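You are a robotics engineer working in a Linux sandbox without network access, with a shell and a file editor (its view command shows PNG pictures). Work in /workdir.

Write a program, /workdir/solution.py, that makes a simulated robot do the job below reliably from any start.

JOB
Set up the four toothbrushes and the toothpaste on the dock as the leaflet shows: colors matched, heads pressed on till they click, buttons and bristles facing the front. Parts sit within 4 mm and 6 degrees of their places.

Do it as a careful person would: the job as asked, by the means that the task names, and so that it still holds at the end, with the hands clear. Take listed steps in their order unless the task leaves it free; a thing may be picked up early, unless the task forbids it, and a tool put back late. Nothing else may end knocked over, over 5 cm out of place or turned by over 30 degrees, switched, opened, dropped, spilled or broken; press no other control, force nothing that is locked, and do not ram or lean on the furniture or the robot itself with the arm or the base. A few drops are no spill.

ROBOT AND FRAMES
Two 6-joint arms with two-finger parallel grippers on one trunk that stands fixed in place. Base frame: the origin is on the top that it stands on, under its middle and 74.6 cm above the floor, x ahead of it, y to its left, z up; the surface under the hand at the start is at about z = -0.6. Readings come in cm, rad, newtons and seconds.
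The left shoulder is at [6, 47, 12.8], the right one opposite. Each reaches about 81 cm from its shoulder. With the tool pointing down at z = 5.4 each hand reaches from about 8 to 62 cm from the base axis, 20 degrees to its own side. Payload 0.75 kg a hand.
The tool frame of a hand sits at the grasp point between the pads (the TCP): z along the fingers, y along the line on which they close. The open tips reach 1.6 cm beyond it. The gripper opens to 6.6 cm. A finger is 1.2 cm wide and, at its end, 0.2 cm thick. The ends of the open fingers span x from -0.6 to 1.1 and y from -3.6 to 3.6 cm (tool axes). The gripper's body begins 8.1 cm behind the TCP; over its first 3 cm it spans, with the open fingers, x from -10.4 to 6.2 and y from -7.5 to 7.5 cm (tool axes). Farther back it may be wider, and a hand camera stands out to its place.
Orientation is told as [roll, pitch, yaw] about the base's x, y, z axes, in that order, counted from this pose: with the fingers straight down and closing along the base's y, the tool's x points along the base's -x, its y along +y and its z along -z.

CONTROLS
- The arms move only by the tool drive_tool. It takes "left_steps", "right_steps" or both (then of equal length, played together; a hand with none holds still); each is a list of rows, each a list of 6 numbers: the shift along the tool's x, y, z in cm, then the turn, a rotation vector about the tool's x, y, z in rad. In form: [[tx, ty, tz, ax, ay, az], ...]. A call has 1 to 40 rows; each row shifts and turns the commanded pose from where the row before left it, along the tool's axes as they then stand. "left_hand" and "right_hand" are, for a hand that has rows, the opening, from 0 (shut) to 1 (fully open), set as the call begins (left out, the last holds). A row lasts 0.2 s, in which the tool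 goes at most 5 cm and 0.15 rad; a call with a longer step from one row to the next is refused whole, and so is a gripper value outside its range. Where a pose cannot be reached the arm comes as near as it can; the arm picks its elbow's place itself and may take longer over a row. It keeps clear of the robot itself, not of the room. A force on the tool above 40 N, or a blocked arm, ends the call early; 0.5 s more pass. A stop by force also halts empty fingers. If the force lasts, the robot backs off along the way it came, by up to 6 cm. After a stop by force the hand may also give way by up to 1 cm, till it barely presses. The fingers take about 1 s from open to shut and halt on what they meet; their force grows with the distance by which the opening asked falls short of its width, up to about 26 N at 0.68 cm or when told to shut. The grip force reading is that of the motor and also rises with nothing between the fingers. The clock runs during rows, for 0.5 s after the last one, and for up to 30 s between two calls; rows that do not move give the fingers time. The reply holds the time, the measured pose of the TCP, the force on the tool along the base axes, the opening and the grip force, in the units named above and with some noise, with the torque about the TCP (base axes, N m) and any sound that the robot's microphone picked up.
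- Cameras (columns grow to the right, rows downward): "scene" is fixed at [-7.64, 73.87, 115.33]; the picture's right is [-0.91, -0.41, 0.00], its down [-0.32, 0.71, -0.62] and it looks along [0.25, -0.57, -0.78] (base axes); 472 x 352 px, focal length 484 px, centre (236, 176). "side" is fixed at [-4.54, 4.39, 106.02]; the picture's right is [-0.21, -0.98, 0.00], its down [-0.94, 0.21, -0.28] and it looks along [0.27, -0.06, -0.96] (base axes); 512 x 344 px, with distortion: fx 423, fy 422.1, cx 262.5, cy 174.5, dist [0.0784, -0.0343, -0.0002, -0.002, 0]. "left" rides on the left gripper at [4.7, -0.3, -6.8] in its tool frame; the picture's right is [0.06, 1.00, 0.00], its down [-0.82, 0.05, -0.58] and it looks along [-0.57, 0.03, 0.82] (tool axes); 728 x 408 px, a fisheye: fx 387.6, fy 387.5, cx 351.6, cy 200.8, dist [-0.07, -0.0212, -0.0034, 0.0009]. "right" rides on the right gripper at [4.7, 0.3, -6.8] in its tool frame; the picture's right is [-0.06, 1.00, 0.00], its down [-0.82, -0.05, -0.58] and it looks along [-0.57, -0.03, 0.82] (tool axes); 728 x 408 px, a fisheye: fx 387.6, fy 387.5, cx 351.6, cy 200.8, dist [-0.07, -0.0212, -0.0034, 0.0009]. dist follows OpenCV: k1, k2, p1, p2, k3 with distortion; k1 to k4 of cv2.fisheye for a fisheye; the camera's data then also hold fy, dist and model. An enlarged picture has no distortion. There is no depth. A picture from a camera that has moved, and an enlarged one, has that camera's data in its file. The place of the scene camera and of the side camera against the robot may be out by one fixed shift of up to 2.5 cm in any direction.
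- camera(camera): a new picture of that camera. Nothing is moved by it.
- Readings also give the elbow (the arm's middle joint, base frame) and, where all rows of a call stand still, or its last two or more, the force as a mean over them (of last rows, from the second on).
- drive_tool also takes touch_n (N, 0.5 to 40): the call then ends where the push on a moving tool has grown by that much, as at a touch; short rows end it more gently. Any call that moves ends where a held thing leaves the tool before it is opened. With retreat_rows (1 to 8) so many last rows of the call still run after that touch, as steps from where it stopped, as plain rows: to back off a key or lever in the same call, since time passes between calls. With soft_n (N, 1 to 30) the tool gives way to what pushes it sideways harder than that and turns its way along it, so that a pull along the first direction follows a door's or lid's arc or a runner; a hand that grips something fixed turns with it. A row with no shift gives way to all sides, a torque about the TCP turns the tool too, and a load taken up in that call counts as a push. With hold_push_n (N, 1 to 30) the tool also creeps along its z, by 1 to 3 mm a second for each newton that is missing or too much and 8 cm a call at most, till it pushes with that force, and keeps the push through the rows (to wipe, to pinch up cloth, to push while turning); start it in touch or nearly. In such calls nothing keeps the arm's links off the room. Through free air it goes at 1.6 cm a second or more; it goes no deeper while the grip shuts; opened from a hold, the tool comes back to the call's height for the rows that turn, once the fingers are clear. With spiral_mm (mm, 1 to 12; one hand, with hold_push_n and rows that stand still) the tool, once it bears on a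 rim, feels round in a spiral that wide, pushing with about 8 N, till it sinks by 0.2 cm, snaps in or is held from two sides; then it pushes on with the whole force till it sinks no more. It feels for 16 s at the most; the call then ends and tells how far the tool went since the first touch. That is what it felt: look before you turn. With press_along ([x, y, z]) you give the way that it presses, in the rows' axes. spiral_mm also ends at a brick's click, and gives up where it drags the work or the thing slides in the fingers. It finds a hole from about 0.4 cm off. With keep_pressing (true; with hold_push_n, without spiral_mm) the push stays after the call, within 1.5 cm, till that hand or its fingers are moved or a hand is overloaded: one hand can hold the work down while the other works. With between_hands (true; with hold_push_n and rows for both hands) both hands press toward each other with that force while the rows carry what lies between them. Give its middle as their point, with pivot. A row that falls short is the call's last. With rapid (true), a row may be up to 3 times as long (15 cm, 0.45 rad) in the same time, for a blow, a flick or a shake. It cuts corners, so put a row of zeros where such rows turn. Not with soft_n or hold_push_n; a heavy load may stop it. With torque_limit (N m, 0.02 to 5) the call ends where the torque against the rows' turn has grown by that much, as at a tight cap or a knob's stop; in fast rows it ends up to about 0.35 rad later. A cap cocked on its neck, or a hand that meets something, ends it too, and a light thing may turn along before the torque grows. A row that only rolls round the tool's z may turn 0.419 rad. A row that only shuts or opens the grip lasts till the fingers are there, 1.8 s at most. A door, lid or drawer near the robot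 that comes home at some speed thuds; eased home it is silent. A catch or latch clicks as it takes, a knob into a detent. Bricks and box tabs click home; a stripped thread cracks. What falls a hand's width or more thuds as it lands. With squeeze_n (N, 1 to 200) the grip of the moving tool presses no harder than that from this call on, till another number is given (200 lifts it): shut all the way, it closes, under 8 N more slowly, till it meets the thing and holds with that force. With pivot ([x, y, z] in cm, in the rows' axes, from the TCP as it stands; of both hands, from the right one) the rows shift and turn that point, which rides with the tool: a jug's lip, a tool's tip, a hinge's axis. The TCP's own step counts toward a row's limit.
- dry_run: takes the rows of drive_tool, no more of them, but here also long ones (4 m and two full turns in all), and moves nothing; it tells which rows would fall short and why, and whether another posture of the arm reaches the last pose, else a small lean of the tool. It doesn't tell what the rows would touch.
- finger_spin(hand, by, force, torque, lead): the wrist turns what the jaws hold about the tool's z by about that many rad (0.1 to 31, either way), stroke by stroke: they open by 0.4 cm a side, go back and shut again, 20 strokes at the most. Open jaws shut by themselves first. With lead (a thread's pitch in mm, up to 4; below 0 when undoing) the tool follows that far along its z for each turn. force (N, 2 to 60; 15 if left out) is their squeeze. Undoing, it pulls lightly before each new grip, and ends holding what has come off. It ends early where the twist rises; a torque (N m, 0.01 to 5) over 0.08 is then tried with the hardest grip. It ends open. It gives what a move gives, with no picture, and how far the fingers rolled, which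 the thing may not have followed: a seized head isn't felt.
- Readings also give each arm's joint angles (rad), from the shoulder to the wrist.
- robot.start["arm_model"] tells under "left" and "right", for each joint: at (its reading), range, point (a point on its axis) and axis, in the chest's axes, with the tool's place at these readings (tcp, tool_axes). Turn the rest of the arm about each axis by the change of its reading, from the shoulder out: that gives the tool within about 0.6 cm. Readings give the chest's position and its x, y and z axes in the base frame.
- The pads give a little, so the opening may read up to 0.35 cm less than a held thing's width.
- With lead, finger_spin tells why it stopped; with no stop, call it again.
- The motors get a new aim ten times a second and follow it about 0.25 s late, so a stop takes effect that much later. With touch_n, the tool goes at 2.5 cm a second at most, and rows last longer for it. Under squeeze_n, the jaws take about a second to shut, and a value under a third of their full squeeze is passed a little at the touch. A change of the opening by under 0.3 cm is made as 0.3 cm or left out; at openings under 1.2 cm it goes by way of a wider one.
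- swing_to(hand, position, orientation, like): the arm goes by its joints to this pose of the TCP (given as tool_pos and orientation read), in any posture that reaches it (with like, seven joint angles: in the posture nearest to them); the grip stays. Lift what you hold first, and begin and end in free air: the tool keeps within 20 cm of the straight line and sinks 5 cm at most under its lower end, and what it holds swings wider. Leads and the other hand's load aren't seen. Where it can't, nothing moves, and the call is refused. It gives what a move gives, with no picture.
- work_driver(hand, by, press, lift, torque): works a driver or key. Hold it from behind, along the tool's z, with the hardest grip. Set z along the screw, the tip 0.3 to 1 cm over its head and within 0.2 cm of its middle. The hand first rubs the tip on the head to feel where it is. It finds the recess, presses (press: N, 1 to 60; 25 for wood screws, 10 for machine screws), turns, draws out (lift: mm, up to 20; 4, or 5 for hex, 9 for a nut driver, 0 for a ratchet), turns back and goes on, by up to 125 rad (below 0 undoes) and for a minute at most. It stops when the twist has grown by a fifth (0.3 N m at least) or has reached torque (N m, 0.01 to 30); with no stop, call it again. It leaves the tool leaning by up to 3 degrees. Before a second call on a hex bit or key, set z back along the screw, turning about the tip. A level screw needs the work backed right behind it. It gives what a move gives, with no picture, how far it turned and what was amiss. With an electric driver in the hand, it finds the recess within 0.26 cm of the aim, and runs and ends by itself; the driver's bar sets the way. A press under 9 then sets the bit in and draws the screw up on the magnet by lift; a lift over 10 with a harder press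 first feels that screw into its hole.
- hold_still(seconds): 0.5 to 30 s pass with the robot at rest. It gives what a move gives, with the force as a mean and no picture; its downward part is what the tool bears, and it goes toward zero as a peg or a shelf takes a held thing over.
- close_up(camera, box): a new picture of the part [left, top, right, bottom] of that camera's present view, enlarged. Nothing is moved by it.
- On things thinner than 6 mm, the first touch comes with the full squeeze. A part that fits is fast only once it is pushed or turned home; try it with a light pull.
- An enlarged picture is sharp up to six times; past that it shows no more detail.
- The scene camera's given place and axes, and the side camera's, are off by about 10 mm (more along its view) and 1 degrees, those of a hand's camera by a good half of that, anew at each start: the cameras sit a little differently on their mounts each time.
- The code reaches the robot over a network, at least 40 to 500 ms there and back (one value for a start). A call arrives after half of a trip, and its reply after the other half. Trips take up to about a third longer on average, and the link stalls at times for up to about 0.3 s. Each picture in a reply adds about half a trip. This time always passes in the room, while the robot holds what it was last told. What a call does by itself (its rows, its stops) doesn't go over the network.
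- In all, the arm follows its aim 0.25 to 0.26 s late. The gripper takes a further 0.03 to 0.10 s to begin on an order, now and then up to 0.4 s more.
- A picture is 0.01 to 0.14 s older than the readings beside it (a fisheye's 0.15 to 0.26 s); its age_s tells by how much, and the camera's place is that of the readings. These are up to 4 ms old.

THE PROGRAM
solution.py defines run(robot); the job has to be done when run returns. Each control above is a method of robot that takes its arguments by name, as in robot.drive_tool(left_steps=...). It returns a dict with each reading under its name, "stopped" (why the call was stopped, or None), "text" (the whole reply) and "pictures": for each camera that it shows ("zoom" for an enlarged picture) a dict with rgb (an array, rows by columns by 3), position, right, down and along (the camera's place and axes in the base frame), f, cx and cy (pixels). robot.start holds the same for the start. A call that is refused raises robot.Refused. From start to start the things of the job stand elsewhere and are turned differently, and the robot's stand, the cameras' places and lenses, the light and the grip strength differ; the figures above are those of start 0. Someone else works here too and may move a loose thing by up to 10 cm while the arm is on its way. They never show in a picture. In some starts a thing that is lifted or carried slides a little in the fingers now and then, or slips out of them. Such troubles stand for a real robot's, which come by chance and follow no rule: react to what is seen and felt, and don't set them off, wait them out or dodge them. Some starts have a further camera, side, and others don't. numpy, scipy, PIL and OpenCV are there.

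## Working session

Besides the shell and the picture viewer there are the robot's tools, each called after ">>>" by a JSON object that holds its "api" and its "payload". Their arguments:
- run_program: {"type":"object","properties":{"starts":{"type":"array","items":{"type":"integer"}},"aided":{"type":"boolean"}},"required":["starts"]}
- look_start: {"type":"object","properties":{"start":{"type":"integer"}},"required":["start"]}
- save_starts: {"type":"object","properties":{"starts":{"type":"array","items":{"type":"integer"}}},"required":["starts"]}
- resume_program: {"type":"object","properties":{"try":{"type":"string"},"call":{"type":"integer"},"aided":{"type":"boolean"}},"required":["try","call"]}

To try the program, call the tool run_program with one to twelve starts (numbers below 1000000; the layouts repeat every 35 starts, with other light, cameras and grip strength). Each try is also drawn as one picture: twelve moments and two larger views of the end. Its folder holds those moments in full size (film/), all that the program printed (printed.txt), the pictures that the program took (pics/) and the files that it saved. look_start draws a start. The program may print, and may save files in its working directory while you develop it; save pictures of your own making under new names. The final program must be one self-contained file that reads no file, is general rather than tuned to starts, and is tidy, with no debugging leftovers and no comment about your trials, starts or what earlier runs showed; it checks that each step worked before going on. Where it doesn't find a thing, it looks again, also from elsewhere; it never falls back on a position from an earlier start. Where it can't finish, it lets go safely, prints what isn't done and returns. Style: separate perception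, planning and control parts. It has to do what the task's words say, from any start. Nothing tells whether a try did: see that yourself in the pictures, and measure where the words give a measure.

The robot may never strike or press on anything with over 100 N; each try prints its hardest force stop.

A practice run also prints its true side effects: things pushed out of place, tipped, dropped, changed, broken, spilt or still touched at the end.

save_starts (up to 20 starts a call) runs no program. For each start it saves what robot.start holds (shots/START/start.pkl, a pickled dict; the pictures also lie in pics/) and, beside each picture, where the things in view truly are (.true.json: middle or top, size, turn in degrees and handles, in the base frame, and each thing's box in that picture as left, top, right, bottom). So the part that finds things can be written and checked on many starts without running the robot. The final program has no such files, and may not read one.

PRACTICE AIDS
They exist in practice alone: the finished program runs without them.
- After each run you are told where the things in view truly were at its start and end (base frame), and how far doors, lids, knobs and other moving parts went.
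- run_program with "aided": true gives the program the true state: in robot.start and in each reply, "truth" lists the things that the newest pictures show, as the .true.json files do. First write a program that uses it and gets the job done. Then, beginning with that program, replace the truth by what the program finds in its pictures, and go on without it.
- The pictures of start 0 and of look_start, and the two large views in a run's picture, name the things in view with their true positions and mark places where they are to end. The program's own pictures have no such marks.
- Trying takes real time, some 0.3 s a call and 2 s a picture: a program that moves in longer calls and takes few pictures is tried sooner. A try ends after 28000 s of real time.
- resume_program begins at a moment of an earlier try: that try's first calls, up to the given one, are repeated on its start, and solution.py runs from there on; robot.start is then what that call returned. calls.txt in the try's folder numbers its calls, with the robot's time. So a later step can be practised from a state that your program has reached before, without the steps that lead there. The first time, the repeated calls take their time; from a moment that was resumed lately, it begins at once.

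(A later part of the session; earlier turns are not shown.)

```bash
cd /workdir && cat src/37_detect.py src/38_spin.py src/39_calibration.py src/50_paths.py
```

```text
def best_views(views, points, screens, count):
    """The views that show the points largest."""
    def merit(view):
        seen = view.shows(points) & ~hidden(view.eye, points, screens)
        return seen.mean() ** 2 * view.f / norm(points.mean(0) - view.eye)

    merits = np.array([merit(view) for view in views])
    return [views[index] for index in np.argsort(-merits)[:count] if merits[index] > 0.4 * merits.max()]


def find_large(views, thing, screens=(), slack=(0, 0)):
    """The best fit of the dock, the tray or the leaflet; `slack` is what the cameras' height and tilt may be off."""
    (stances, shifts, turns), = stances_of(thing.shape)
    shifts, turns = np.add(shifts, [0, 0, slack[0]]), np.add(turns, [slack[1], slack[1], 0])
    fits = [NO_FIT]
    for pose in scan_contrast(views, thing, stances, np.pad(grid(*WORK_AREA, 1), ((0, 0), (0, 1))), 3):
        chosen = best_views(views, apply(pose, thing.shape.probes[:, :2].reshape(-1, 3)), screens, 4)
        for start in pose @ standing(1 if thing.shape is LEAFLET else 2):
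            fits.append(fit_shape(chosen, thing.shape, start, spread(start, shift(start[:3, 3]), shifts, turns),
                                  screens, tries=80 // max(len(chosen), 1)))
    return max(fits, key=lambda fit: fit.score * (fit.shown > 0.5))


def unexplained(view, scene, without=()):
    """A mask of the view without the things that are known, but for the plates on which a part may lie."""
    mask = view.free.copy()
    sockets = [(SOCKET, scene.dock.pose @ shift([x, 0, 0])) for x in SOCKET_X.values()]
    for shape, pose in scene.solids([scene.tray, scene.dock, *without]) + sockets:
        corners = apply(pose, shape.hull * [1, shape is not LEAFLET, 1])
        if shape not in (TRUNK, ARM_BASE) and (apply(view.back, corners)[:, 2] > 0).any():
            view.paint(mask, corners, 0, 3)
    return mask


def open_places(scene):
    """Points all over the table at which a part may rest."""
    places = scene.ground(grid(*WORK_AREA, 0.33))
    for solid, pose in scene.solids(scene.things):
        places = places[solid.distance(apply(inverse(pose), places + 1.8 * UPWARD), 1) > 0.5]
    return places


def stray_colour(view, mask, colour, places):
    """The place at which the unmasked view shows a colour best, or None if it does not show it."""
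    cue = cv2.blur(view.cue(colour) * (mask > 0), (5, 5))
    values = cue.take(view.cells(*apply(view.back, places).T)) * (norm(places - view.eye) < 60)
    return places[np.argmax(values)] if values.max() > 0.6 else None


def guesses(view, mask, shape, ways, places, count):
    """Poses, with their covariances, at which the unmasked view may show a part that rests in one of the ways."""
    stances, shifts, turns = ways
    for pose in scan_outlines(view, view.grain * mask, shape, stances, places, count):
        depth = 0.4 * np.r_[unit(apply(inverse(pose), view.eye[None])[0]), 0, 0, 0]
        yield pose, spread(pose, shift((pose @ up(shape.height / 2))[:3, 3]), shifts, turns) + np.outer(depth, depth)


def overlaps(shape, pose, solids):
    """Whether a part in this pose would stand inside one of the solids."""
    points = apply(pose, on_axis(np.linspace(0.2, 0.8, 5) * shape.height))
    return any((other.distance(apply(inverse(place), points), 1) < 0.15).mean() > 0.3 for other, place in solids)


def colour_of(view, shape, pose):
    """The colour that a part wears, or 'clear' if it shows none."""
    eye = apply(inverse(pose), view.eye[None])[0]
    angles = np.arctan2(eye[1], eye[0]) + np.linspace(-0.8, 0.8, 9)
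    points = apply(pose @ turn(2, angles), np.insert(np.linspace(*BANDS[shape], 5), 1, 0, 1)).reshape(-1, 3)
    tint = np.median(view.tints(view.pixels_at(points)), 0)
    if norm(tint) < (0.45 if shape is COVER else 0.15):
        return 'clear'
    return max(COLOURS + ('teal',), key=lambda colour: tint @ unit(np.array(TINTS[colour])))


def surfaced(shape, pose, eye):
    """A part's pose, drawn toward the eye till its side is out of the table."""
    middle = (pose @ up(shape.height / 2))[:3, 3]
    sunk = max(shape.radius(shape.height / 2) * np.sin(tilt_of(pose)) - middle[2], 0)
    return shift((eye - middle) * sunk / (eye - middle)[2]) @ pose


def fit_again(view, thing, screens, slack, rise=0.12):
    """Fit a thing near where it is known to be; it may be off by `slack` to the sides and by `rise` in height."""
    def fit_from(pose, pivot, more, turns):
        return fit_shape([view], thing.shape, pose, spread(pose, shift(pivot), [slack, slack, rise + more], turns), screens)

    if tilt_of(thing.pose) > 20 * DEG:
        return fit_from(surfaced(thing.shape, thing.pose, view.eye), thing.middle, 0.08 * (thing.shape is not COVER), 0.05)
    foot = thing.pose[:3, 3]
    erect = shift(foot) @ turn(2, yaw_of(thing.pose))
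    if thing.support is None:
        # The tray looks nearly the same both ways round.
        fits = [fit_from(pose, foot, 0, [0.003, 0.003, slack / 15]) for pose in erect @ standing(1 + (thing.shape is TRAY))]
        return fits[-1] if fits[-1].score > fits[0].score + 0.02 else fits[0]
    fit = fit_from(erect, foot, 0, [0.03 if thing.shape is RING else 0.012] * 2 + [1e-4])
    leaning = fit if fit.score > 0.8 else fit_from(thing.pose, foot, 0.28, [0.08, 0.08, 1e-4])
    return leaning if leaning.score > fit.score + 0.1 else fit


def fit_in_hand(view, shape, tool, in_hand, screens):
    """Fit a held part where it was in the hand; only a clearly better fit shows that it has slid or swung."""
    pinch = tool @ shift(PINCH)

    def fit_from(slide, swing, slack):
        pose = pinch @ turn(1, swing) @ shift(-PINCH) @ in_hand @ up(slide)
        return fit_shape([view], shape, pose, spread(pose, pinch, [slack, 0.05, slack], [0.02, 0.3 * slack, 0.02]), screens)

    def merit(fit):
        pinched = shape.distance(apply(inverse(fit.pose) @ tool, PINCH[None]), 1)[0] < 0.6
        return fit.score * (pinched and fit.shown > max(0.6 * unmoved.shown, 0.2))

    unmoved = fit_from(0, 0, 0.12)
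    if unmoved.score > 0.75:
        return unmoved
    moved = max((fit_from(slide * shape.height, swing, 0.35) for slide in (0.07, 0, -0.07, -0.14, -0.21)
                 for swing in (-0.5, -0.25, 0, 0.25, 0.5)), key=merit)
    return moved if merit(moved) > max(unmoved.score + 0.12, 0.58) else unmoved


def fit_on_seat(view, part, screens):
    """Fit a part on its seat, where it may have stuck on its way down."""
    poses = part.goal @ shift(on_axis([0, 0.5, 1, 1.5]))
    fits = [fit_shape([view], part.shape, pose, spread(pose, pose, [0.1, 0.1, 0.25], [0.015, 0.015, 1e-4]), screens)
            for pose in poses]
    return max(fits, key=lambda fit: fit.score)
def front_mask(view, shape, pose):
    """The pixels that show a part's button or bristles."""
    patch, shield = FRONTS[shape]
    mask = view.paint(np.zeros_like(view.free), apply(pose, patch), 1)
    if apply(inverse(pose), view.eye[None])[0, 1] > patch[:, 1].max():
        view.paint(mask, apply(pose, shield), 0)
    return mask & view.free


def front_evidence(view, shape, colour, pose):
    """For each of the TURNS of a part, the area (cm2) that looks like its front, less the area that does not."""
    cue = view.cue(colour)
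    odds = np.clip(4 * (cue - 0.6) if shape is HEAD else 4 * (0.4 - cue), -1, 1)
    masks = (front_mask(view, shape, turned) for turned in pose @ TURNS)
    pixel = norm(apply(pose, FRONTS[shape][0]).mean(0) - view.eye) / view.f
    areas = np.array([cv2.mean(odds, mask)[0] * cv2.countNonZero(mask) for mask in masks]) * pixel ** 2
    # Toward a handle's edge, shade and background pass for a button.
    facing = -unit((inverse(pose @ TURNS) @ view.pose)[:, :2, 3])[:, 1]
    return np.where((facing > 0.5) | (shape is HEAD), areas, np.minimum(areas, 0))


def tuft_turn(view, pose):
    """The small turn about its axis that lines a head up with the streaks of its tufts."""
    rows, columns = np.nonzero(front_mask(view, HEAD, pose))
    grey = cv2.GaussianBlur(view.rgb.astype(np.float32).sum(2), (0, 0), 1)
    slopes = np.stack([cv2.Scharr(grey, -1, 1, 0)[rows, columns], cv2.Scharr(grey, -1, 0, 1)[rows, columns]], 1)
    flat = (np.c_[columns, rows] - view.centre) / view.f
    planes = unit(np.c_[slopes, -(slopes * flat).sum(1)]) @ (view.back @ pose)[:3, :3]
    angles = np.arange(-20, 20, 0.25) * DEG
    askew = planes[:, :2] @ [-np.sin(angles), np.cos(angles)]
    return angles[np.argmax(np.sqrt(norm(slopes)) @ np.exp(-0.5 * (askew / 0.05) ** 2))]


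def fine_turn(view, shape, pose, screens):
    """The small turn that brings a part's pose onto its front; None if the view does not serve for that."""
    patch = apply(pose, FRONTS[shape][0])
    x, y, z = unit(view.eye - patch.mean(0)) @ pose[:3, :3]
    LOG('  from', np.arctan2(x, -y) / DEG, np.arcsin(z) / DEG)
    if not view.shows(patch).all() or hidden(view.eye, patch, screens).any():
        return None
    if shape is HEAD:
        angle = tuft_turn(view, pose)
        return angle if z > 0.4 and -0.78 < y < 0.4 and abs(angle) < 16 * DEG else None
    if -y < abs(x) or z > 0.82:
        return None
    fit = fit_shape([view], HANDLE_WITH_BUTTON, pose, spread(pose, pose, 0.03, [0.003, 0.003, 0.1]), screens)
    return yaw_of(inverse(pose) @ fit.pose)
class Calibration:
    """Finds the errors of both arms, and the dock's place, from the hand cameras' sightings of the dock
    and of their own fingertips."""

    NOISE = np.diag(np.repeat([0.04, 0.0013], 3) ** 2)

    def __init__(self, nominal):
        self.nominal = nominal
        self.sightings = {side: [] for side in SIDES}
        self.fingertips = {}
        self.sizes = np.r_[Kinematics.ERROR_SIZES, Kinematics.ERROR_SIZES, 1e3, 1e3, 1e2]
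        self.state = np.zeros(len(self.sizes))
        self.root = np.diag(self.sizes)

    def kinematics(self, side, state=None):
        errors = (self.state if state is None else state)[:36].reshape(2, 18)[SIDES.index(side)]
        return Kinematics(self.nominal[side].base[:3, 3], self.nominal[side].mount, errors)

    def dock_pose(self):
        return upright(*self.state[36:])

    def expected(self, side, q, state):
        """The dock's pose in the camera's frame."""
        return inverse(self.kinematics(side, state).camera(q)) @ upright(*state[36:])

    def doubt(self, side, q):
        """Covariance of the dock's pose as the camera would see it from joint angles q (... x 6)."""
        back = inverse(self.expected(side, q, self.state))
        root = np.stack([to_twist(back @ self.expected(side, q, self.state + 0.01 * column)) / 0.01
                         for column in self.root.T], -1)
        return root @ np.swapaxes(root, -1, -2)

    def misfits(self, state):
        parts = [state / self.sizes]
        for side, sightings in self.sightings.items():
            if sightings:
                q, seen, weight = (np.array(column) for column in zip(*sightings))
                parts.append((weight @ to_twist(inverse(seen) @ self.expected(side, q, state))[..., None]).ravel())
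        for side, seen in self.fingertips.items():
            parts.append(to_twist(self.kinematics(side, state).mount @ seen) / np.repeat([0.02, 0.012], 3))
        return np.concatenate(parts)

    def solve(self):
        """Fit the state to the sightings; return the worst misfit."""
        for loss in ('linear', 'soft_l1'):
            result = least_squares(self.misfits, self.state, loss=loss, f_scale=3, x_scale='jac', max_nfev=6)
            self.state = result.x
        self.root = np.linalg.cholesky(np.linalg.inv(result.jac.T @ result.jac))
        return np.abs(result.fun).max()

    def add_dock(self, side, q, view, fit):
        """Take in a sighting; if the arm's sightings then contradict each other, drop them all."""
        if not any(self.sightings.values()):
            self.state = np.r_[np.zeros(36), fit.pose[:2, 3], yaw_of(fit.pose)]
        weight = np.linalg.inv(np.linalg.cholesky(0.15 * fit.cov + self.NOISE))
        self.sightings[side].append((q, view.back @ fit.pose, weight))
        if self.solve() > 15:
            LOG('CONTRADICTION')
            self.sightings[side].clear()
            self.solve()

    def add_fingertips(self, side, views):
        """Take in where the open fingers are in the views of a hand's camera."""
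        views = [copy(view) for view in views]
        for view in views:
            view.place(self.kinematics(side).mount)
            view.free = np.ones_like(view.free)
        fit = fit_shape(views, FINGERTIPS, np.eye(4), spread(np.eye(4), np.eye(4), 0.15, 0.01), tries=12)
        LOG('fingers', fit.score, to_twist(fit.pose))
        if fit.good(0.5):
            self.fingertips[side] = views[0].back @ fit.pose
            self.solve()
# ======================================================================================
# Planning
# ======================================================================================

class Space:
    """The room that one arm has among the solids, its hand and load being covered by the given balls."""

    FAR = 3.0
    JOINT_REACH = np.array([45, 45, 35, 25, 25, 22])

    def __init__(self, kinematics, solids, balls, floor):
        self.kinematics, self.balls, self.floor = kinematics, balls, floor
        self.solids = [(shape, inverse(pose)) for shape, pose in solids]

    def clearances(self, q):
        """Middles of the balls that cover the arm, and the free distance round each, for joint angles (n x 6)."""
        elbow, wrist, tool = self.kinematics.links(q)
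        shoulder, elbow, wrist = self.kinematics.base[:3, 3], elbow[:, None, :3, 3], wrist[:, None, :3, 3]
        shares = np.array([[0], [0.18], [0.36], [0.54], [0.72]])
        links = np.hstack([elbow + shares[:-1] * (shoulder - elbow), elbow + shares[1:] * (wrist - elbow)])
        hand = apply(tool, self.balls[:, :3])
        middles, radii = np.hstack([hand, links]), np.r_[self.balls[:, 3], np.full(links.shape[1], 3.5)]
        free = np.hstack([hand[..., 2] - self.floor, links[..., 2]])
        for shape, back in self.solids:
            free = np.minimum(free, shape.distance(middles @ back[:3, :3].T + back[:3, 3], self.FAR + 4))
        squares = (hand * hand).sum(2)[:, :, None] + (links * links).sum(2)[:, None] - 2 * hand @ links.swapaxes(1, 2)
        from_links = np.sqrt(np.abs(squares.min(2))) - 3.5 + 9 * (self.balls[:, 2] < -13)
        as_read = inverse(self.kinematics.base) @ self.kinematics.tool(q - self.kinematics.offsets)
        from_foot = GUARDED.distance(apply(as_read, self.balls[:, :3]), self.FAR + 5) - 1.15
        free[:, :len(self.balls)] = np.min([free[:, :len(self.balls)], from_links, from_foot], 0)
        return middles, np.minimum(free - radii, self.FAR)

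    def room(self, q):
        """The least free distance for each row of joint angles; -1 where they are out of range."""
        result = np.full(len(q), -1.0)
        usable = in_range(q)
        if usable.any():
            result[usable] = self.clearances(q[usable])[1].min(1)
        return result

    def length(self, first, last):
        return norm((last - first) * self.JOINT_REACH)

    def waypoints(self, q, count):
        """Random postures near q that are lifted or drawn back from it."""
        tool = self.kinematics.tool(q)
        size = RANDOM.uniform(2, 22, (count, 1))
        away = RANDOM.normal([0, 0, 1], 0.1 + count / 150, (count, 3)) - RANDOM.uniform(0, 0.9, (count, 1)) * tool[:3, 2]
        tucked = q + size / 22 * (np.r_[q[0], -0.5, 1.2, q[3:]] - q + RANDOM.normal(0, 0.2, (count, 6)))
        return np.vstack([self.kinematics.angles(shift(size * unit(away)) @ tool), tucked])

    def path(self, start, goal):
        """Joint angles, from start to goal, between which the arm can go straight and keep clear."""
        end_middles, end_free = self.clearances(np.array([start, goal]))

        def clear(q):
            middles, free = self.clearances(q)
            needed = end_free[:, None] - give + 0.06 * margin * (norm(middles - end_middles[:, None]) - 0.5)
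            return (free >= np.minimum(needed.min(0), margin)).all(1)

        # Each round tries more waypoints, with less margin in the open and more give where the ends are cramped.
        for count, margin, give in ((8, 2.8, 0.1), (20, 2.4, 0.1), (40, 1.6, 0.1), (60, 0.9, 0.15), (60, 0.9, 0.9)):
            nodes = np.vstack([self.waypoints(q, count) for q in (start, goal, (start + goal) / 2)])
            nodes = nodes[in_range(nodes)]
            nodes = np.vstack([start, goal, nodes[clear(nodes)]])
            lengths = self.length(nodes[:, None], nodes) + 6
            checked, tolls = np.zeros(lengths.shape, bool), np.zeros(len(nodes))
            for _ in range(40 + 4 * count):
                before = dijkstra(lengths + tolls, indices=1, return_predecessors=True)[1]
                if before[0] < 0:
                    break
                route = [0]
                while route[-1] != 1:
                    route.append(before[route[-1]])
                for a, b in zip(route, route[1:]):
                    if not checked[a, b] and not clear(np.linspace(nodes[a], nodes[b], int(lengths[a, b]))).all():
                        lengths[a, b] = lengths[b, a] = np.inf
                        tolls[[a, b]] += count / 3
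                        break
                    checked[a, b] = True
                else:
                    return nodes[route]
        raise Setback('no clear path')


def in_range(q):
    """Whether the joints are within their ranges, with the wrist well ahead of the arm's own axis."""
    reach = UPPER_ARM[0] * np.cos(q[..., 1]) + UPPER_ARM[2] * np.sin(q[..., 1]) + FOREARM * np.sin(q[..., 1] + q[..., 2])
    return ((q > JOINT_LOW) & (q < JOINT_HIGH)).all(-1) & (reach > 7)


def vantages(space, targets, distances, elevations):
    """Random postures with room round the arm, from which its camera looks roughly at one of the targets."""
    found, count = np.zeros((0, 6)), 1500
    for stretch in (1, 1, 1.2, 1.5):
        camera = (shift(RANDOM.choice(targets, count)) @ turn(2, RANDOM.uniform(-np.pi, np.pi, count))
                  @ turn(0, np.pi / 2 + RANDOM.uniform(*elevations, count) * DEG) @ turn(2, RANDOM.normal(0, 0.45, count))
                  @ shift(on_axis(-stretch * RANDOM.uniform(*distances, count)))
                  @ turn(0, RANDOM.normal(-0.12, 0.15, count)) @ turn(1, RANDOM.normal(0, 0.2, count)))
        q = space.kinematics.angles(camera @ inverse(space.kinematics.mount))
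        found = np.vstack([found, q[space.room(q) > 2]])
        if len(found) > 150 / stretch ** 4:
            break
    return found


def stand_offs(space, q):
    """Random postures near q, with room round the arm, that keep a load nearly as upright."""
    count = 900
    moves = shift(RANDOM.normal([0, 0, 1], [10, 10, 3], (count, 3)) * RANDOM.uniform(0.3, 1.1, (count, 1)))
    q = space.kinematics.angles(moves @ space.kinematics.tool(q) @ turn(1, RANDOM.uniform(-0.15, 0.15, count)))
    return q[space.room(q) > 1.5]


def sharpness(points, eye):
    """How well a camera makes out things at these points, from 0 to 1."""
    return np.minimum(1, 40 / norm(points - eye)) ** 3


def cheapest(costs):
    """The index of the least cost."""
    if not np.isfinite(costs).any():
        raise Setback('no posture serves')
    return np.unravel_index(np.argmin(costs), costs.shape)
```

```bash
cd /workdir && cat src/55_grasps.py src/70_control.py
```

```text
BACK_OFF = np.array([2.6, 0, -6.5])


def tool_poses(heights, pitches, flips):
    """Poses of the tool in the frame of a part that it holds."""
    return shift(on_axis(heights)) @ turn(1, (90 + pitches) * DEG) @ turn(2, np.pi * flips) @ shift(-PINCH)


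class Handling:
    """How a kind of part is handled.

    A hold is (height on the part, pitch of the fingers toward its foot in degrees, cost), with the camera on the
    side of the foot or, if `flipped`, of the top.  Just to get the part out of a tight spot, it may be taken with
    any pitch at the heights `waists`.  The fingers come with `opening` and meet the part at about `width`.
    `rise` is how far the part slides onto its seat; it is lined up at the first height of `gate` and is past the
    narrowest place at the second.  Then it is brought to the heights `halts`, and let go at the last."""

    def __init__(self, holds, flipped, waists, opening, width, rise, gate, halts=(0,), squeeze=200):
        heights, pitches, self.costs = np.array(holds + flipped, float).T
        flips = np.arange(len(heights)) >= len(holds)
        self.grasps, self.usual = tool_poses(heights, pitches, flips), ~flips & (pitches > 10)
        heights, pitches, flips = np.reshape(np.meshgrid(waists, np.linspace(-60, 80, 8), [0, 1]), (3, -1))
        self.makeshifts, self.makeshift_costs = tool_poses(heights, pitches, flips), 2 + (pitches / 80) ** 2
        self.opening, self.width, self.squeeze = opening, width, squeeze
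        self.rise, self.gate, self.halts = rise, gate, halts


HANDLING = {
    HANDLE: Handling([(6, 25, 0.8), (6, 40, 0.3), (6.2, 52, 0), (10.7, 65, 0.4), (10.7, 78, 0.4)], [(6, 20, 2)],
                     waists=[3.5, 6.5, 10], opening=5.2, width=2.8, rise=2.78, gate=(3.28, 2.36)),
    RING: Handling([(1.05, 30, 0.6), (1.1, 45, 0.2), (1.12, 60, 0), (1.1, 75, 0), (1, 90, 0)], [],
                   waists=[1.1], opening=4.2, width=2.5, rise=2.83, gate=(1.11, 0.19)),
    HEAD: Handling([(2.5, 15, 0.4), (2.5, 30, 0.3), (3.4, 22, 0.6), (4.2, 22, 0.9), (3, 0, 2), (3.4, -20, 2),
                    (3.4, 45, 0.1), (3.4, 60, 0), (3.4, 75, 0)],
                   [(2.6, 20, 0.4), (3.4, 10, 0.3), (3.4, 28, 0.4), (4.2, 20, 0.4), (3.4, -15, 2)],
                   waists=[2, 3.4, 4.8], opening=2.3, width=0.9, rise=2.13, gate=(2.63, 1.71), halts=[1.6]),
    COVER: Handling([(2.6, 28, 0.9), (3.2, 45, 0.5), (4.2, 58, 0.2), (5.5, 70, 0), (6.5, 80, 0)], [(4.2, 10, 2)],
                    waists=[1.6, 4.2, 6.6], opening=4.3, width=2.5, rise=7.6, gate=(8.1, 6.95), halts=[2.7, 1.1], squeeze=14),
    PASTE: Handling([(6, 25, 0.8), (6, 40, 0.3), (7, 52, 0), (10.5, 65, 0.3), (11, 78, 0.3)], [(6, 10, 2)],
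                    waists=[4, 7, 10.5], opening=5.8, width=3.5, rise=2.78, gate=(3.28, 2.36))}


def efforts(space, tools, rise):
    """How awkward it is to reach the tool poses, to back off from them and to rise from them; inf if impossible."""
    poses = np.stack([tools @ shift(BACK_OFF), tools @ shift(BACK_OFF / 2), tools, up(rise) @ tools], -3)
    q = space.kinematics.angles(poses)
    usable = in_range(q).all(-1) & (np.abs(np.diff(q, axis=-2)).max((-1, -2), initial=0) < 0.9)
    result = np.full(usable.shape, np.inf)
    if usable.any():
        q = q[usable].reshape(-1, 6)
        free = space.clearances(q)[1] + 0.15
        free[:, :len(space.balls)] /= np.clip(0.37 - 0.12 * space.balls[:, 2], 0.2, 1)  # the fingertips need least room
        leeway, slack = free.min(1), np.minimum(q - JOINT_LOW, JOINT_HIGH - q).min(1)
        cost = np.where((leeway > 0.25) & (slack > 0.02), 0.5 / np.maximum(leeway, 0.25) ** 2 + 0.05 / slack, np.inf)
        result[usable] = cost.reshape(-1, 4).max(1)
    return result


def misgivings(part, tools):
    """Costs of tool poses for each arm that keep a failed way of taking a part from being tried again and again."""
    tips = apply(tools, TIPS[None])
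    return (RANDOM.uniform(0, 0.05 + 0.5 * min(part.setbacks, 4), tools.shape[:-2] + (len(SIDES),))
            + sum(3 * np.exp(-norm(tips - place) / 0.6) for place in part.fumbles))


class Route:
    """The cheapest ways to bring a part to its goal: directly, or by standing it down to take it anew.

    `stations` are the poses where it may stand, the goal first; at each it may have any of the TURNS."""

    STOPOVER, DETOUR = 3.0, 10.0

    def __init__(self, shape, spaces, stations):
        self.shape, self.handling, self.spaces = shape, HANDLING[shape], spaces
        self.poses = stations[:, None] @ TURNS
        tools = self.poses[:, :, None] @ self.handling.grasps
        effort = np.stack([efforts(space, tools, self.handling.rise + 2.5) for space in spaces.values()], -1)
        count = len(TURNS)
        # By station, turn of the part, turn of the grasp on the part, hold and arm.
        effort = effort[:, (np.arange(count)[:, None] + np.arange(count)) % count] + self.handling.costs[:, None] / 2
        left_to_turn = np.abs(wrap(np.arange(count) * 2 * np.pi / count)) * (shape in FRONTS)
        self.from_station = np.full(self.poses.shape[:2], np.inf)
        self.from_station[0] = 1.5 * (left_to_turn > 0) + 0.8 * left_to_turn
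        for _ in range(3):
            self.from_hand = (effort + self.from_station[..., None, None, None]).min((0, 1))
            self.from_station[1:] = self.STOPOVER + (effort[1:] + self.from_hand).min((2, 3, 4))

    def grasps(self, pose, ground, anyhow=False):
        """Tool poses for the part in a pose, and the route's cost by each with each arm.

        `ground` tells what is beneath points.  With `anyhow`, makeshift holds and a hand that leans sideways count too."""
        handling, lies = self.handling, tilt_of(pose) > 1
        holds, onward = handling.grasps, np.minimum(self.from_hand, self.DETOUR) + handling.costs[:, None] / 2
        if anyhow:
            holds = np.vstack([holds, handling.makeshifts])
            onward = np.hstack([onward, 0 * onward[:, :1] + self.DETOUR + handling.makeshift_costs[:, None]])
        roll = wrap(np.arctan2(pose[2, 1], pose[2, 0]) * len(TURNS)) / len(TURNS) * lies
        # The closing fingers line up a part that lies a little askew between them.
        skews = np.array([0, -10, 10, -20, 20] if lies else [0])[:, None, None] * DEG
        tools = pose @ turn(2, roll) @ TURNS[:, None] @ holds
        pinches = shift(apply(tools, PINCH[None])[..., 0, :])
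        tools = pinches @ turn(2, skews) @ inverse(pinches) @ tools
        tips = apply(tools, np.vstack([hull[:4] for opening in (0, handling.opening + 0.2) for hull in finger_hulls(opening)[:2]]))
        depth = (ground(tips.reshape(-1, 3)).reshape(tips.shape) - tips)[..., 2].max(-1)
        hull = apply(pose, self.shape.hull)
        afloat = np.clip((hull - ground(hull))[:, 2].min(), 0, 0.3)  # the ground is truly higher by that much
        lift, slant = np.maximum(depth + afloat + 0.18, 0), tools[..., 2, 1]
        tools[..., :3, 3] += lift[..., None] * (UPWARD - LEVEL * slant[..., None] * tools[..., :3, 1])
        usable = (np.abs(slant) < (0.36 if anyhow or not lies else 0.06)) & (lift < 1.1)
        cost = np.full(usable.shape + (len(self.spaces),), np.inf)
        cost[usable] = np.stack([efforts(space, tools[usable], 3.5) for space in self.spaces.values()], -1)
        return tools, cost + onward + (25 * skews ** 2 + 50 * lies * slant ** 2 + 15 * np.maximum(lift - 0.6, 0) ** 2)[..., None]

    def pick(self, part, ground, anyhow):
        """The cost, the arm and the tool pose of the best grasp."""
        tools, cost = self.grasps(part.pose, ground, anyhow)
        best = cheapest(cost + misgivings(part, tools))
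        return cost[best], list(self.spaces)[best[3]], tools[best[:3]]

    def place(self, side, in_hand, stances, ground, aside):
        """Whether the best place for the part that an arm holds is its goal, and the part's pose there.

        A part that cannot be stood up from this grasp is laid down in one of the `stances`, but handier."""
        space = self.spaces[side]
        cost = self.from_station + efforts(space, self.poses @ inverse(in_hand), self.handling.rise + 2.5)
        seen_end_on = abs(unit(PINCH - space.kinematics.mount[:3, 3]) @ in_hand[:3, 2]) > 0.91
        if aside or seen_end_on:
            cost[0] = np.inf
        if cost.min() < self.DETOUR + self.STOPOVER:
            best = cheapest(cost)
            return best[0] == 0, self.poses[best]
        for stance in stances:
            poses = self.poses[1:, ::4] @ stance
            cost = efforts(space, up(0.2) @ poses @ inverse(in_hand), 2)
            usable = np.isfinite(cost)
            if usable.any():
                cost[usable] += [min(self.grasps(pose, ground)[1].min(), 99) for pose in poses[usable]]
                return False, poses[cheapest(cost)]
        raise Setback('there is no place to put the load')


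def plan_twist(spaces, part, angle):
    """The arm and tool pose with which to turn a standing part by an angle, and how much of it this grasp can do."""
    handling = HANDLING[part.shape]
    tools = part.pose @ TURNS[:, None] @ handling.grasps[handling.usual]
    effort = np.stack([efforts(space, tools, -0.9 * handling.halts[-1]) for space in spaces.values()], -1)
    effort += handling.costs[handling.usual, None]
    step = 2 * np.pi / len(TURNS)
    strokes = np.minimum(np.arange(1, abs(angle) // step + 2) * step, abs(angle))
    worst = np.maximum.accumulate([np.roll(effort, -index * int(np.sign(angle)), 0) for index in range(len(strokes) + 1)])
    rest = abs(angle) - strokes
    best = cheapest(worst[1:] + (1.5 * (rest > 0) + 2 * rest)[:, None, None, None] + misgivings(part, tools))
    return list(spaces)[best[3]], tools[best[1:3]], np.sign(angle) * strokes[best[0]]


def centred(in_hand):
    """A part's pose in the hand once the closing fingers have brought its axis into their middle plane."""
    in_hand = shift(-PINCH) @ in_hand
    axis = in_hand[:3, 2]
    in_hand = from_twist(np.r_[0, 0, 0, np.cross(axis, unit(axis * [1, 0, 1]))]) @ in_hand
    in_hand[1, 3] = 0
    return shift(PINCH) @ in_hand


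def free_spots(scene, count):
    """Poses on the table, in front of the robot and apart from each other, that have the most room round them."""
    places = np.pad(grid((13, -30), (42, 31), 2), ((0, 0), (0, 1)))
    room = np.min([shape.distance(apply(inverse(pose), places + [0, 0, 0.5]), 9) for shape, pose in scene.solids()], 0)
    worth = np.where(room > 3.5, room - 0.15 * np.abs(places[:, 1]), -np.inf)
    spots = []
    while len(spots) < count and np.isfinite(worth).any():
        place = places[np.argmax(worth)]
        spots.append(shift(place))
        worth[norm(places - place) < 9] = -np.inf
    return spots
# ======================================================================================
# Control
# ======================================================================================

class Softness:
    """Tells how far an arm's soft joints stop short of their aims, and learns it better with each move."""

    # For each joint, in mrad: outright, for each N m of weight, by friction, and by friction for each N m.
    USUAL = np.array([[0, 0, 2, 0], [0, 2.7, 5.2, 1.1], [0, 2.3, 3, 0.8], [0, 10, 2.5, 0], [0, 10, 2.5, 0], [0, 0, 2.4, 0]])

    def __init__(self, kinematics):
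        self.kinematics, self.rates = kinematics, self.USUAL / 1000
        self.information = np.eye(4) * (2.5 / (0.3 * self.USUAL + [1.5, 0.01, 0.5, 0.01]))[:, None] ** 2

    def strains(self, q, way):
        elbow, wrist, tool = self.kinematics.links(q[..., None, :] + np.vstack([np.eye(6), np.zeros(6)]) * 1e-4)
        energy = 0.088 * (elbow[..., 2, 3] - tool[..., 2, 0]) + 0.083 * wrist[..., 2, 3] + 0.034 * tool[..., 2, 3]
        torque = (energy[..., :6] - energy[..., 6:]) / 1e-4
        return np.stack(np.broadcast_arrays(1, torque, way, way * np.abs(torque)), -1)

    def aim(self, q, way):
        """The aim that brings joints which go the given ways to the angles q."""
        return q + (self.strains(q, way) * self.rates).sum(-1)

    def learn(self, q, way, shortfall):
        strains = self.strains(q, way)[..., None]
        self.information += strains @ strains.swapaxes(1, 2)
        self.rates += np.linalg.solve(self.information, strains)[..., 0] * np.clip(shortfall, -0.008, 0.008)[:, None]


class Arm:
    """One arm with its gripper and camera.  `aim` is the commanded pose of its tool, `q` the posture that is read."""

    def __init__(self, robot, side):
        self.robot, self.side = robot, side
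        self.lens = robot.start['pictures'][side]
        shoulder = np.add(robot.start['arm_model'][side]['point'][1], robot.start['chest position'])
        self.nominal = Kinematics(shoulder + BASE_HEIGHT[:3, 3], inverse(self.read_tool(robot.start)) @ read_camera(self.lens))
        self.true = self.nominal
        self.aim, self.way, self.softness = None, np.zeros(6), Softness(self.nominal)
        self.other = None
        self.white = np.ones(3)
        self.load = self.in_hand = self.stance = None  # what it holds, its pose in the tool's frame, how it rested
        self.hitches = 0                               # how often putting this load down has failed
        self.note(robot.start)

    def read_tool(self, reply):
        pose = shift(reply[f'{self.side}_tool_pos'])
        pose[:3, :3] = Rotation.from_euler('xyz', reply[f'{self.side}_orientation']).as_matrix()
        return BASE_HEIGHT @ pose @ DOWN

    def note(self, reply):
        self.reply = reply
        self.q = self.nominal.angles(self.read_tool(reply))
        self.width, self.force = reply[f'{self.side}_width'], reply[f'{self.side}_force']
        if self.load and 'snap' in str(reply.get('heard')):
            self.load.clicked = True

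    @property
    def tool(self):
        return self.true.tool(self.q)

    @property
    def load_pose(self):
        return self.tool @ self.in_hand

    def take_aim(self):
        """Command the present posture outright: the aim is not known at the start or after either arm's stop."""
        q = self.softness.aim(self.q, 0)
        self.aim = self.nominal.tool(q)
        pose = inverse(BASE_HEIGHT) @ self.aim @ DOWN
        try:
            self.note(self.robot.swing_to(
                hand=self.side, position=pose[:3, 3].tolist(), like=np.insert(q * MIRROR[self.side], 2, 0).tolist(),
                orientation=Rotation.from_matrix(pose[:3, :3]).as_euler('xyz').tolist()))
        except self.robot.Refused:
            self.aim = self.nominal.tool(self.q)

    def send(self, aims, **options):
        """Play the aims, each in one row unless that would be too long."""
        rows = []
        for aim in aims:
            step = to_twist(inverse(self.aim) @ aim)
            for left in range(1 + int(max(norm(step[:3]) / 4.8, norm(step[3:]) / 0.145)), 0, -1):
                step = to_twist(inverse(self.aim) @ aim) / left
                rows.append(step[:3].round(2).tolist() + step[3:].round(4).tolist())
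                self.aim = self.aim @ from_twist(rows[-1])
        for first in range(0, len(rows), 40):
            try:
                self.note(self.robot.drive_tool(**{f'{self.side}_steps': rows[first:first + 40]}, **options))
                reason = self.reply['stopped'] or 'out of reach' * ('out of reach' in self.reply['text'])
            except self.robot.Refused as refusal:
                reason = repr(refusal)
            if reason:
                self.take_aim()
                self.other.take_aim()
                raise Setback(f'the {self.side} arm was stopped: {reason}')

    def follow(self, path, pace=1.0):
        """Go through the joint angles of a path, easing in and out."""
        path = np.vstack([np.linspace(a, b, 12, endpoint=False) for a, b in zip(path, path[1:])] + [path[-1]])
        poses = self.nominal.tool(path)
        steps = to_twist(inverse(poses[:-1]) @ poses[1:])
        effort = np.max([norm(steps[:, :3]) / 3.6, norm(steps[:, 3:]) / 0.115, np.abs(np.diff(path, axis=0)).max(1) / 0.2], 0)
        progress = np.r_[0, np.cumsum(effort + 1e-9)] / pace
        count = int(progress[-1] + 3)
        speeds = np.minimum(np.minimum(np.arange(1, count + 1) / 2, (count - 0.5 - np.arange(count)) / 3), 1)
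        marks = np.r_[np.cumsum(speeds) / speeds.sum(), 1]
        q = np.array([np.interp(marks * progress[-1], progress, joint) for joint in path.T]).T
        ways, turning_point = [], self.q
        for row in q:
            moved = np.abs(row - turning_point) > 0.001
            self.way = np.where(moved, np.sign(row - turning_point), self.way)
            turning_point = np.where(moved, row, turning_point)
            ways.append(self.way)
        self.send(self.nominal.tool(self.softness.aim(q, np.array(ways))))
        LOG('    short', self.side, pace, ((path[-1] - self.q) * 1000).round().astype(int), self.way.astype(int), (self.true.tool(path[-1]) - self.tool)[:3, 3].round(2))
        self.softness.learn(self.q, self.way, path[-1] - self.q)

    def line(self, *tools):
        """Joint angles along straight lines from the present pose through the given ones."""
        poses = np.vstack([between(a, b, np.linspace(0.2, 1, 5)) for a, b in zip((self.tool,) + tools, tools)])
        path = np.vstack([self.q, self.true.angles(poses)])
        if not np.abs(np.diff(path, axis=0)).max() < 0.7:
            raise Setback(f'the {self.side} arm cannot go straight there')
        return path

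    def slide(self, *tools, pace=0.5):
        self.follow(self.line(*tools), pace)

    def glide(self, *offsets):
        """Shift the aim by one offset after another, slowing toward the end of each."""
        aims = [self.aim]
        for offset in offsets:
            left = np.linspace(1, 0, 4 + int(norm(offset)))[1:] ** 2
            aims += list(shift(np.outer(1 - np.r_[left, 0], offset)) @ aims[-1])
        self.send(aims[1:])

    def come_again(self, retreat, correction):
        """Draw back and come the same way again, a little aside: on a short move alone the joints would stick."""
        self.glide(retreat + correction, -retreat)

    def give(self, force):
        """How far the hand yields to a force (N) from below."""
        return force * Softness.USUAL[:, 1] / 1000 @ self.true.levers(self.q, TIPS)[:, 2] ** 2 / 100

    def bear_down(self, tool, force):
        """Aim so that the hand, held in this pose, presses straight down with the force (N)."""
        q = self.true.angles(tool)
        torque = -force * self.true.levers(q, np.zeros(3))[:, 2] / 100
        self.way = np.sign(self.true.angles(up(-0.1) @ tool) - q) * (force > 0)
        aim = self.nominal.tool(self.softness.aim(q, self.way) + Softness.USUAL[:, 1] / 1000 * torque)
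        self.send(between(self.aim, aim, [1 / 3, 2 / 3, 1]))

    def grip(self, opening, **options):
        self.send([self.aim], **{f'{self.side}_hand': float(np.clip(opening / FULL_OPENING, 0, 1))}, **options)

    def balls(self):
        """Balls that cover the hand as it is, with its load."""
        balls = hand_balls(self.width)
        if self.load:
            heights = np.arange(0.35, self.load.shape.height, 1.0)
            balls = np.vstack([balls, np.c_[apply(self.in_hand, on_axis(heights)), self.load.shape.radius(heights)]])
        return balls

    def sees(self, q, points):
        """Which points the camera has in its picture, past the fingers and the load, from each of the postures."""
        window = View({'rgb': np.zeros((114, 142, 3)), 'f': 100, 'cx': 71, 'cy': 57}, self.true.mount, self.white)
        for corners in finger_hulls(self.width) + ([apply(self.in_hand, self.load.shape.corners)] if self.load else []):
            window.paint(window.free, corners, 0)
        return window.shows(apply(inverse(self.true.tool(q)), points))

    def look(self, points=None, breadth=0.54):
        """A view through the hand's camera: enlarged round the points, or else a share of its whole breadth."""
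        height, width = self.lens['rgb'].shape[:2]
        pixels = np.c_[self.lens['cx'] + np.array([-0.5, 0.5]) * breadth * width, [0, height]]
        if points is not None:
            local = apply(inverse(self.true.camera(self.q)), points)
            angle = np.minimum(np.arctan2(norm(local[:, :2]), local[:, 2]), 1.2)
            bent = angle * np.polyval([*self.lens['dist'][::-1], 1], angle ** 2)
            pixels = unit(local[:, :2]) * bent[:, None] * self.lens['f'] + [self.lens['cx'], self.lens['cy']]
        low = np.clip(pixels.min(0) - 8, 0, [width - 80, height - 80])
        high = np.clip(pixels.max(0) + 8, low + 80, [width, height])
        picture = self.robot.close_up(camera=self.side, box=[int(edge) for edge in (*low, *high)])['pictures']['zoom']
        self.q = self.nominal.angles(read_camera(picture) @ inverse(self.nominal.mount))
        view = View(picture, self.true.camera(self.q), self.white)
        for corners in finger_hulls(self.width):
            view.paint(view.free, apply(self.tool, corners), 0, 0.008 * view.f)
        return view


BASE_HEIGHT = up(0.6)


def read_camera(picture):
    pose = shift(picture['position'])
    pose[:3, :3] = Rotation.from_matrix(np.array([picture['right'], picture['down'], picture['along']]).T).as_matrix()
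    return BASE_HEIGHT @ pose
```

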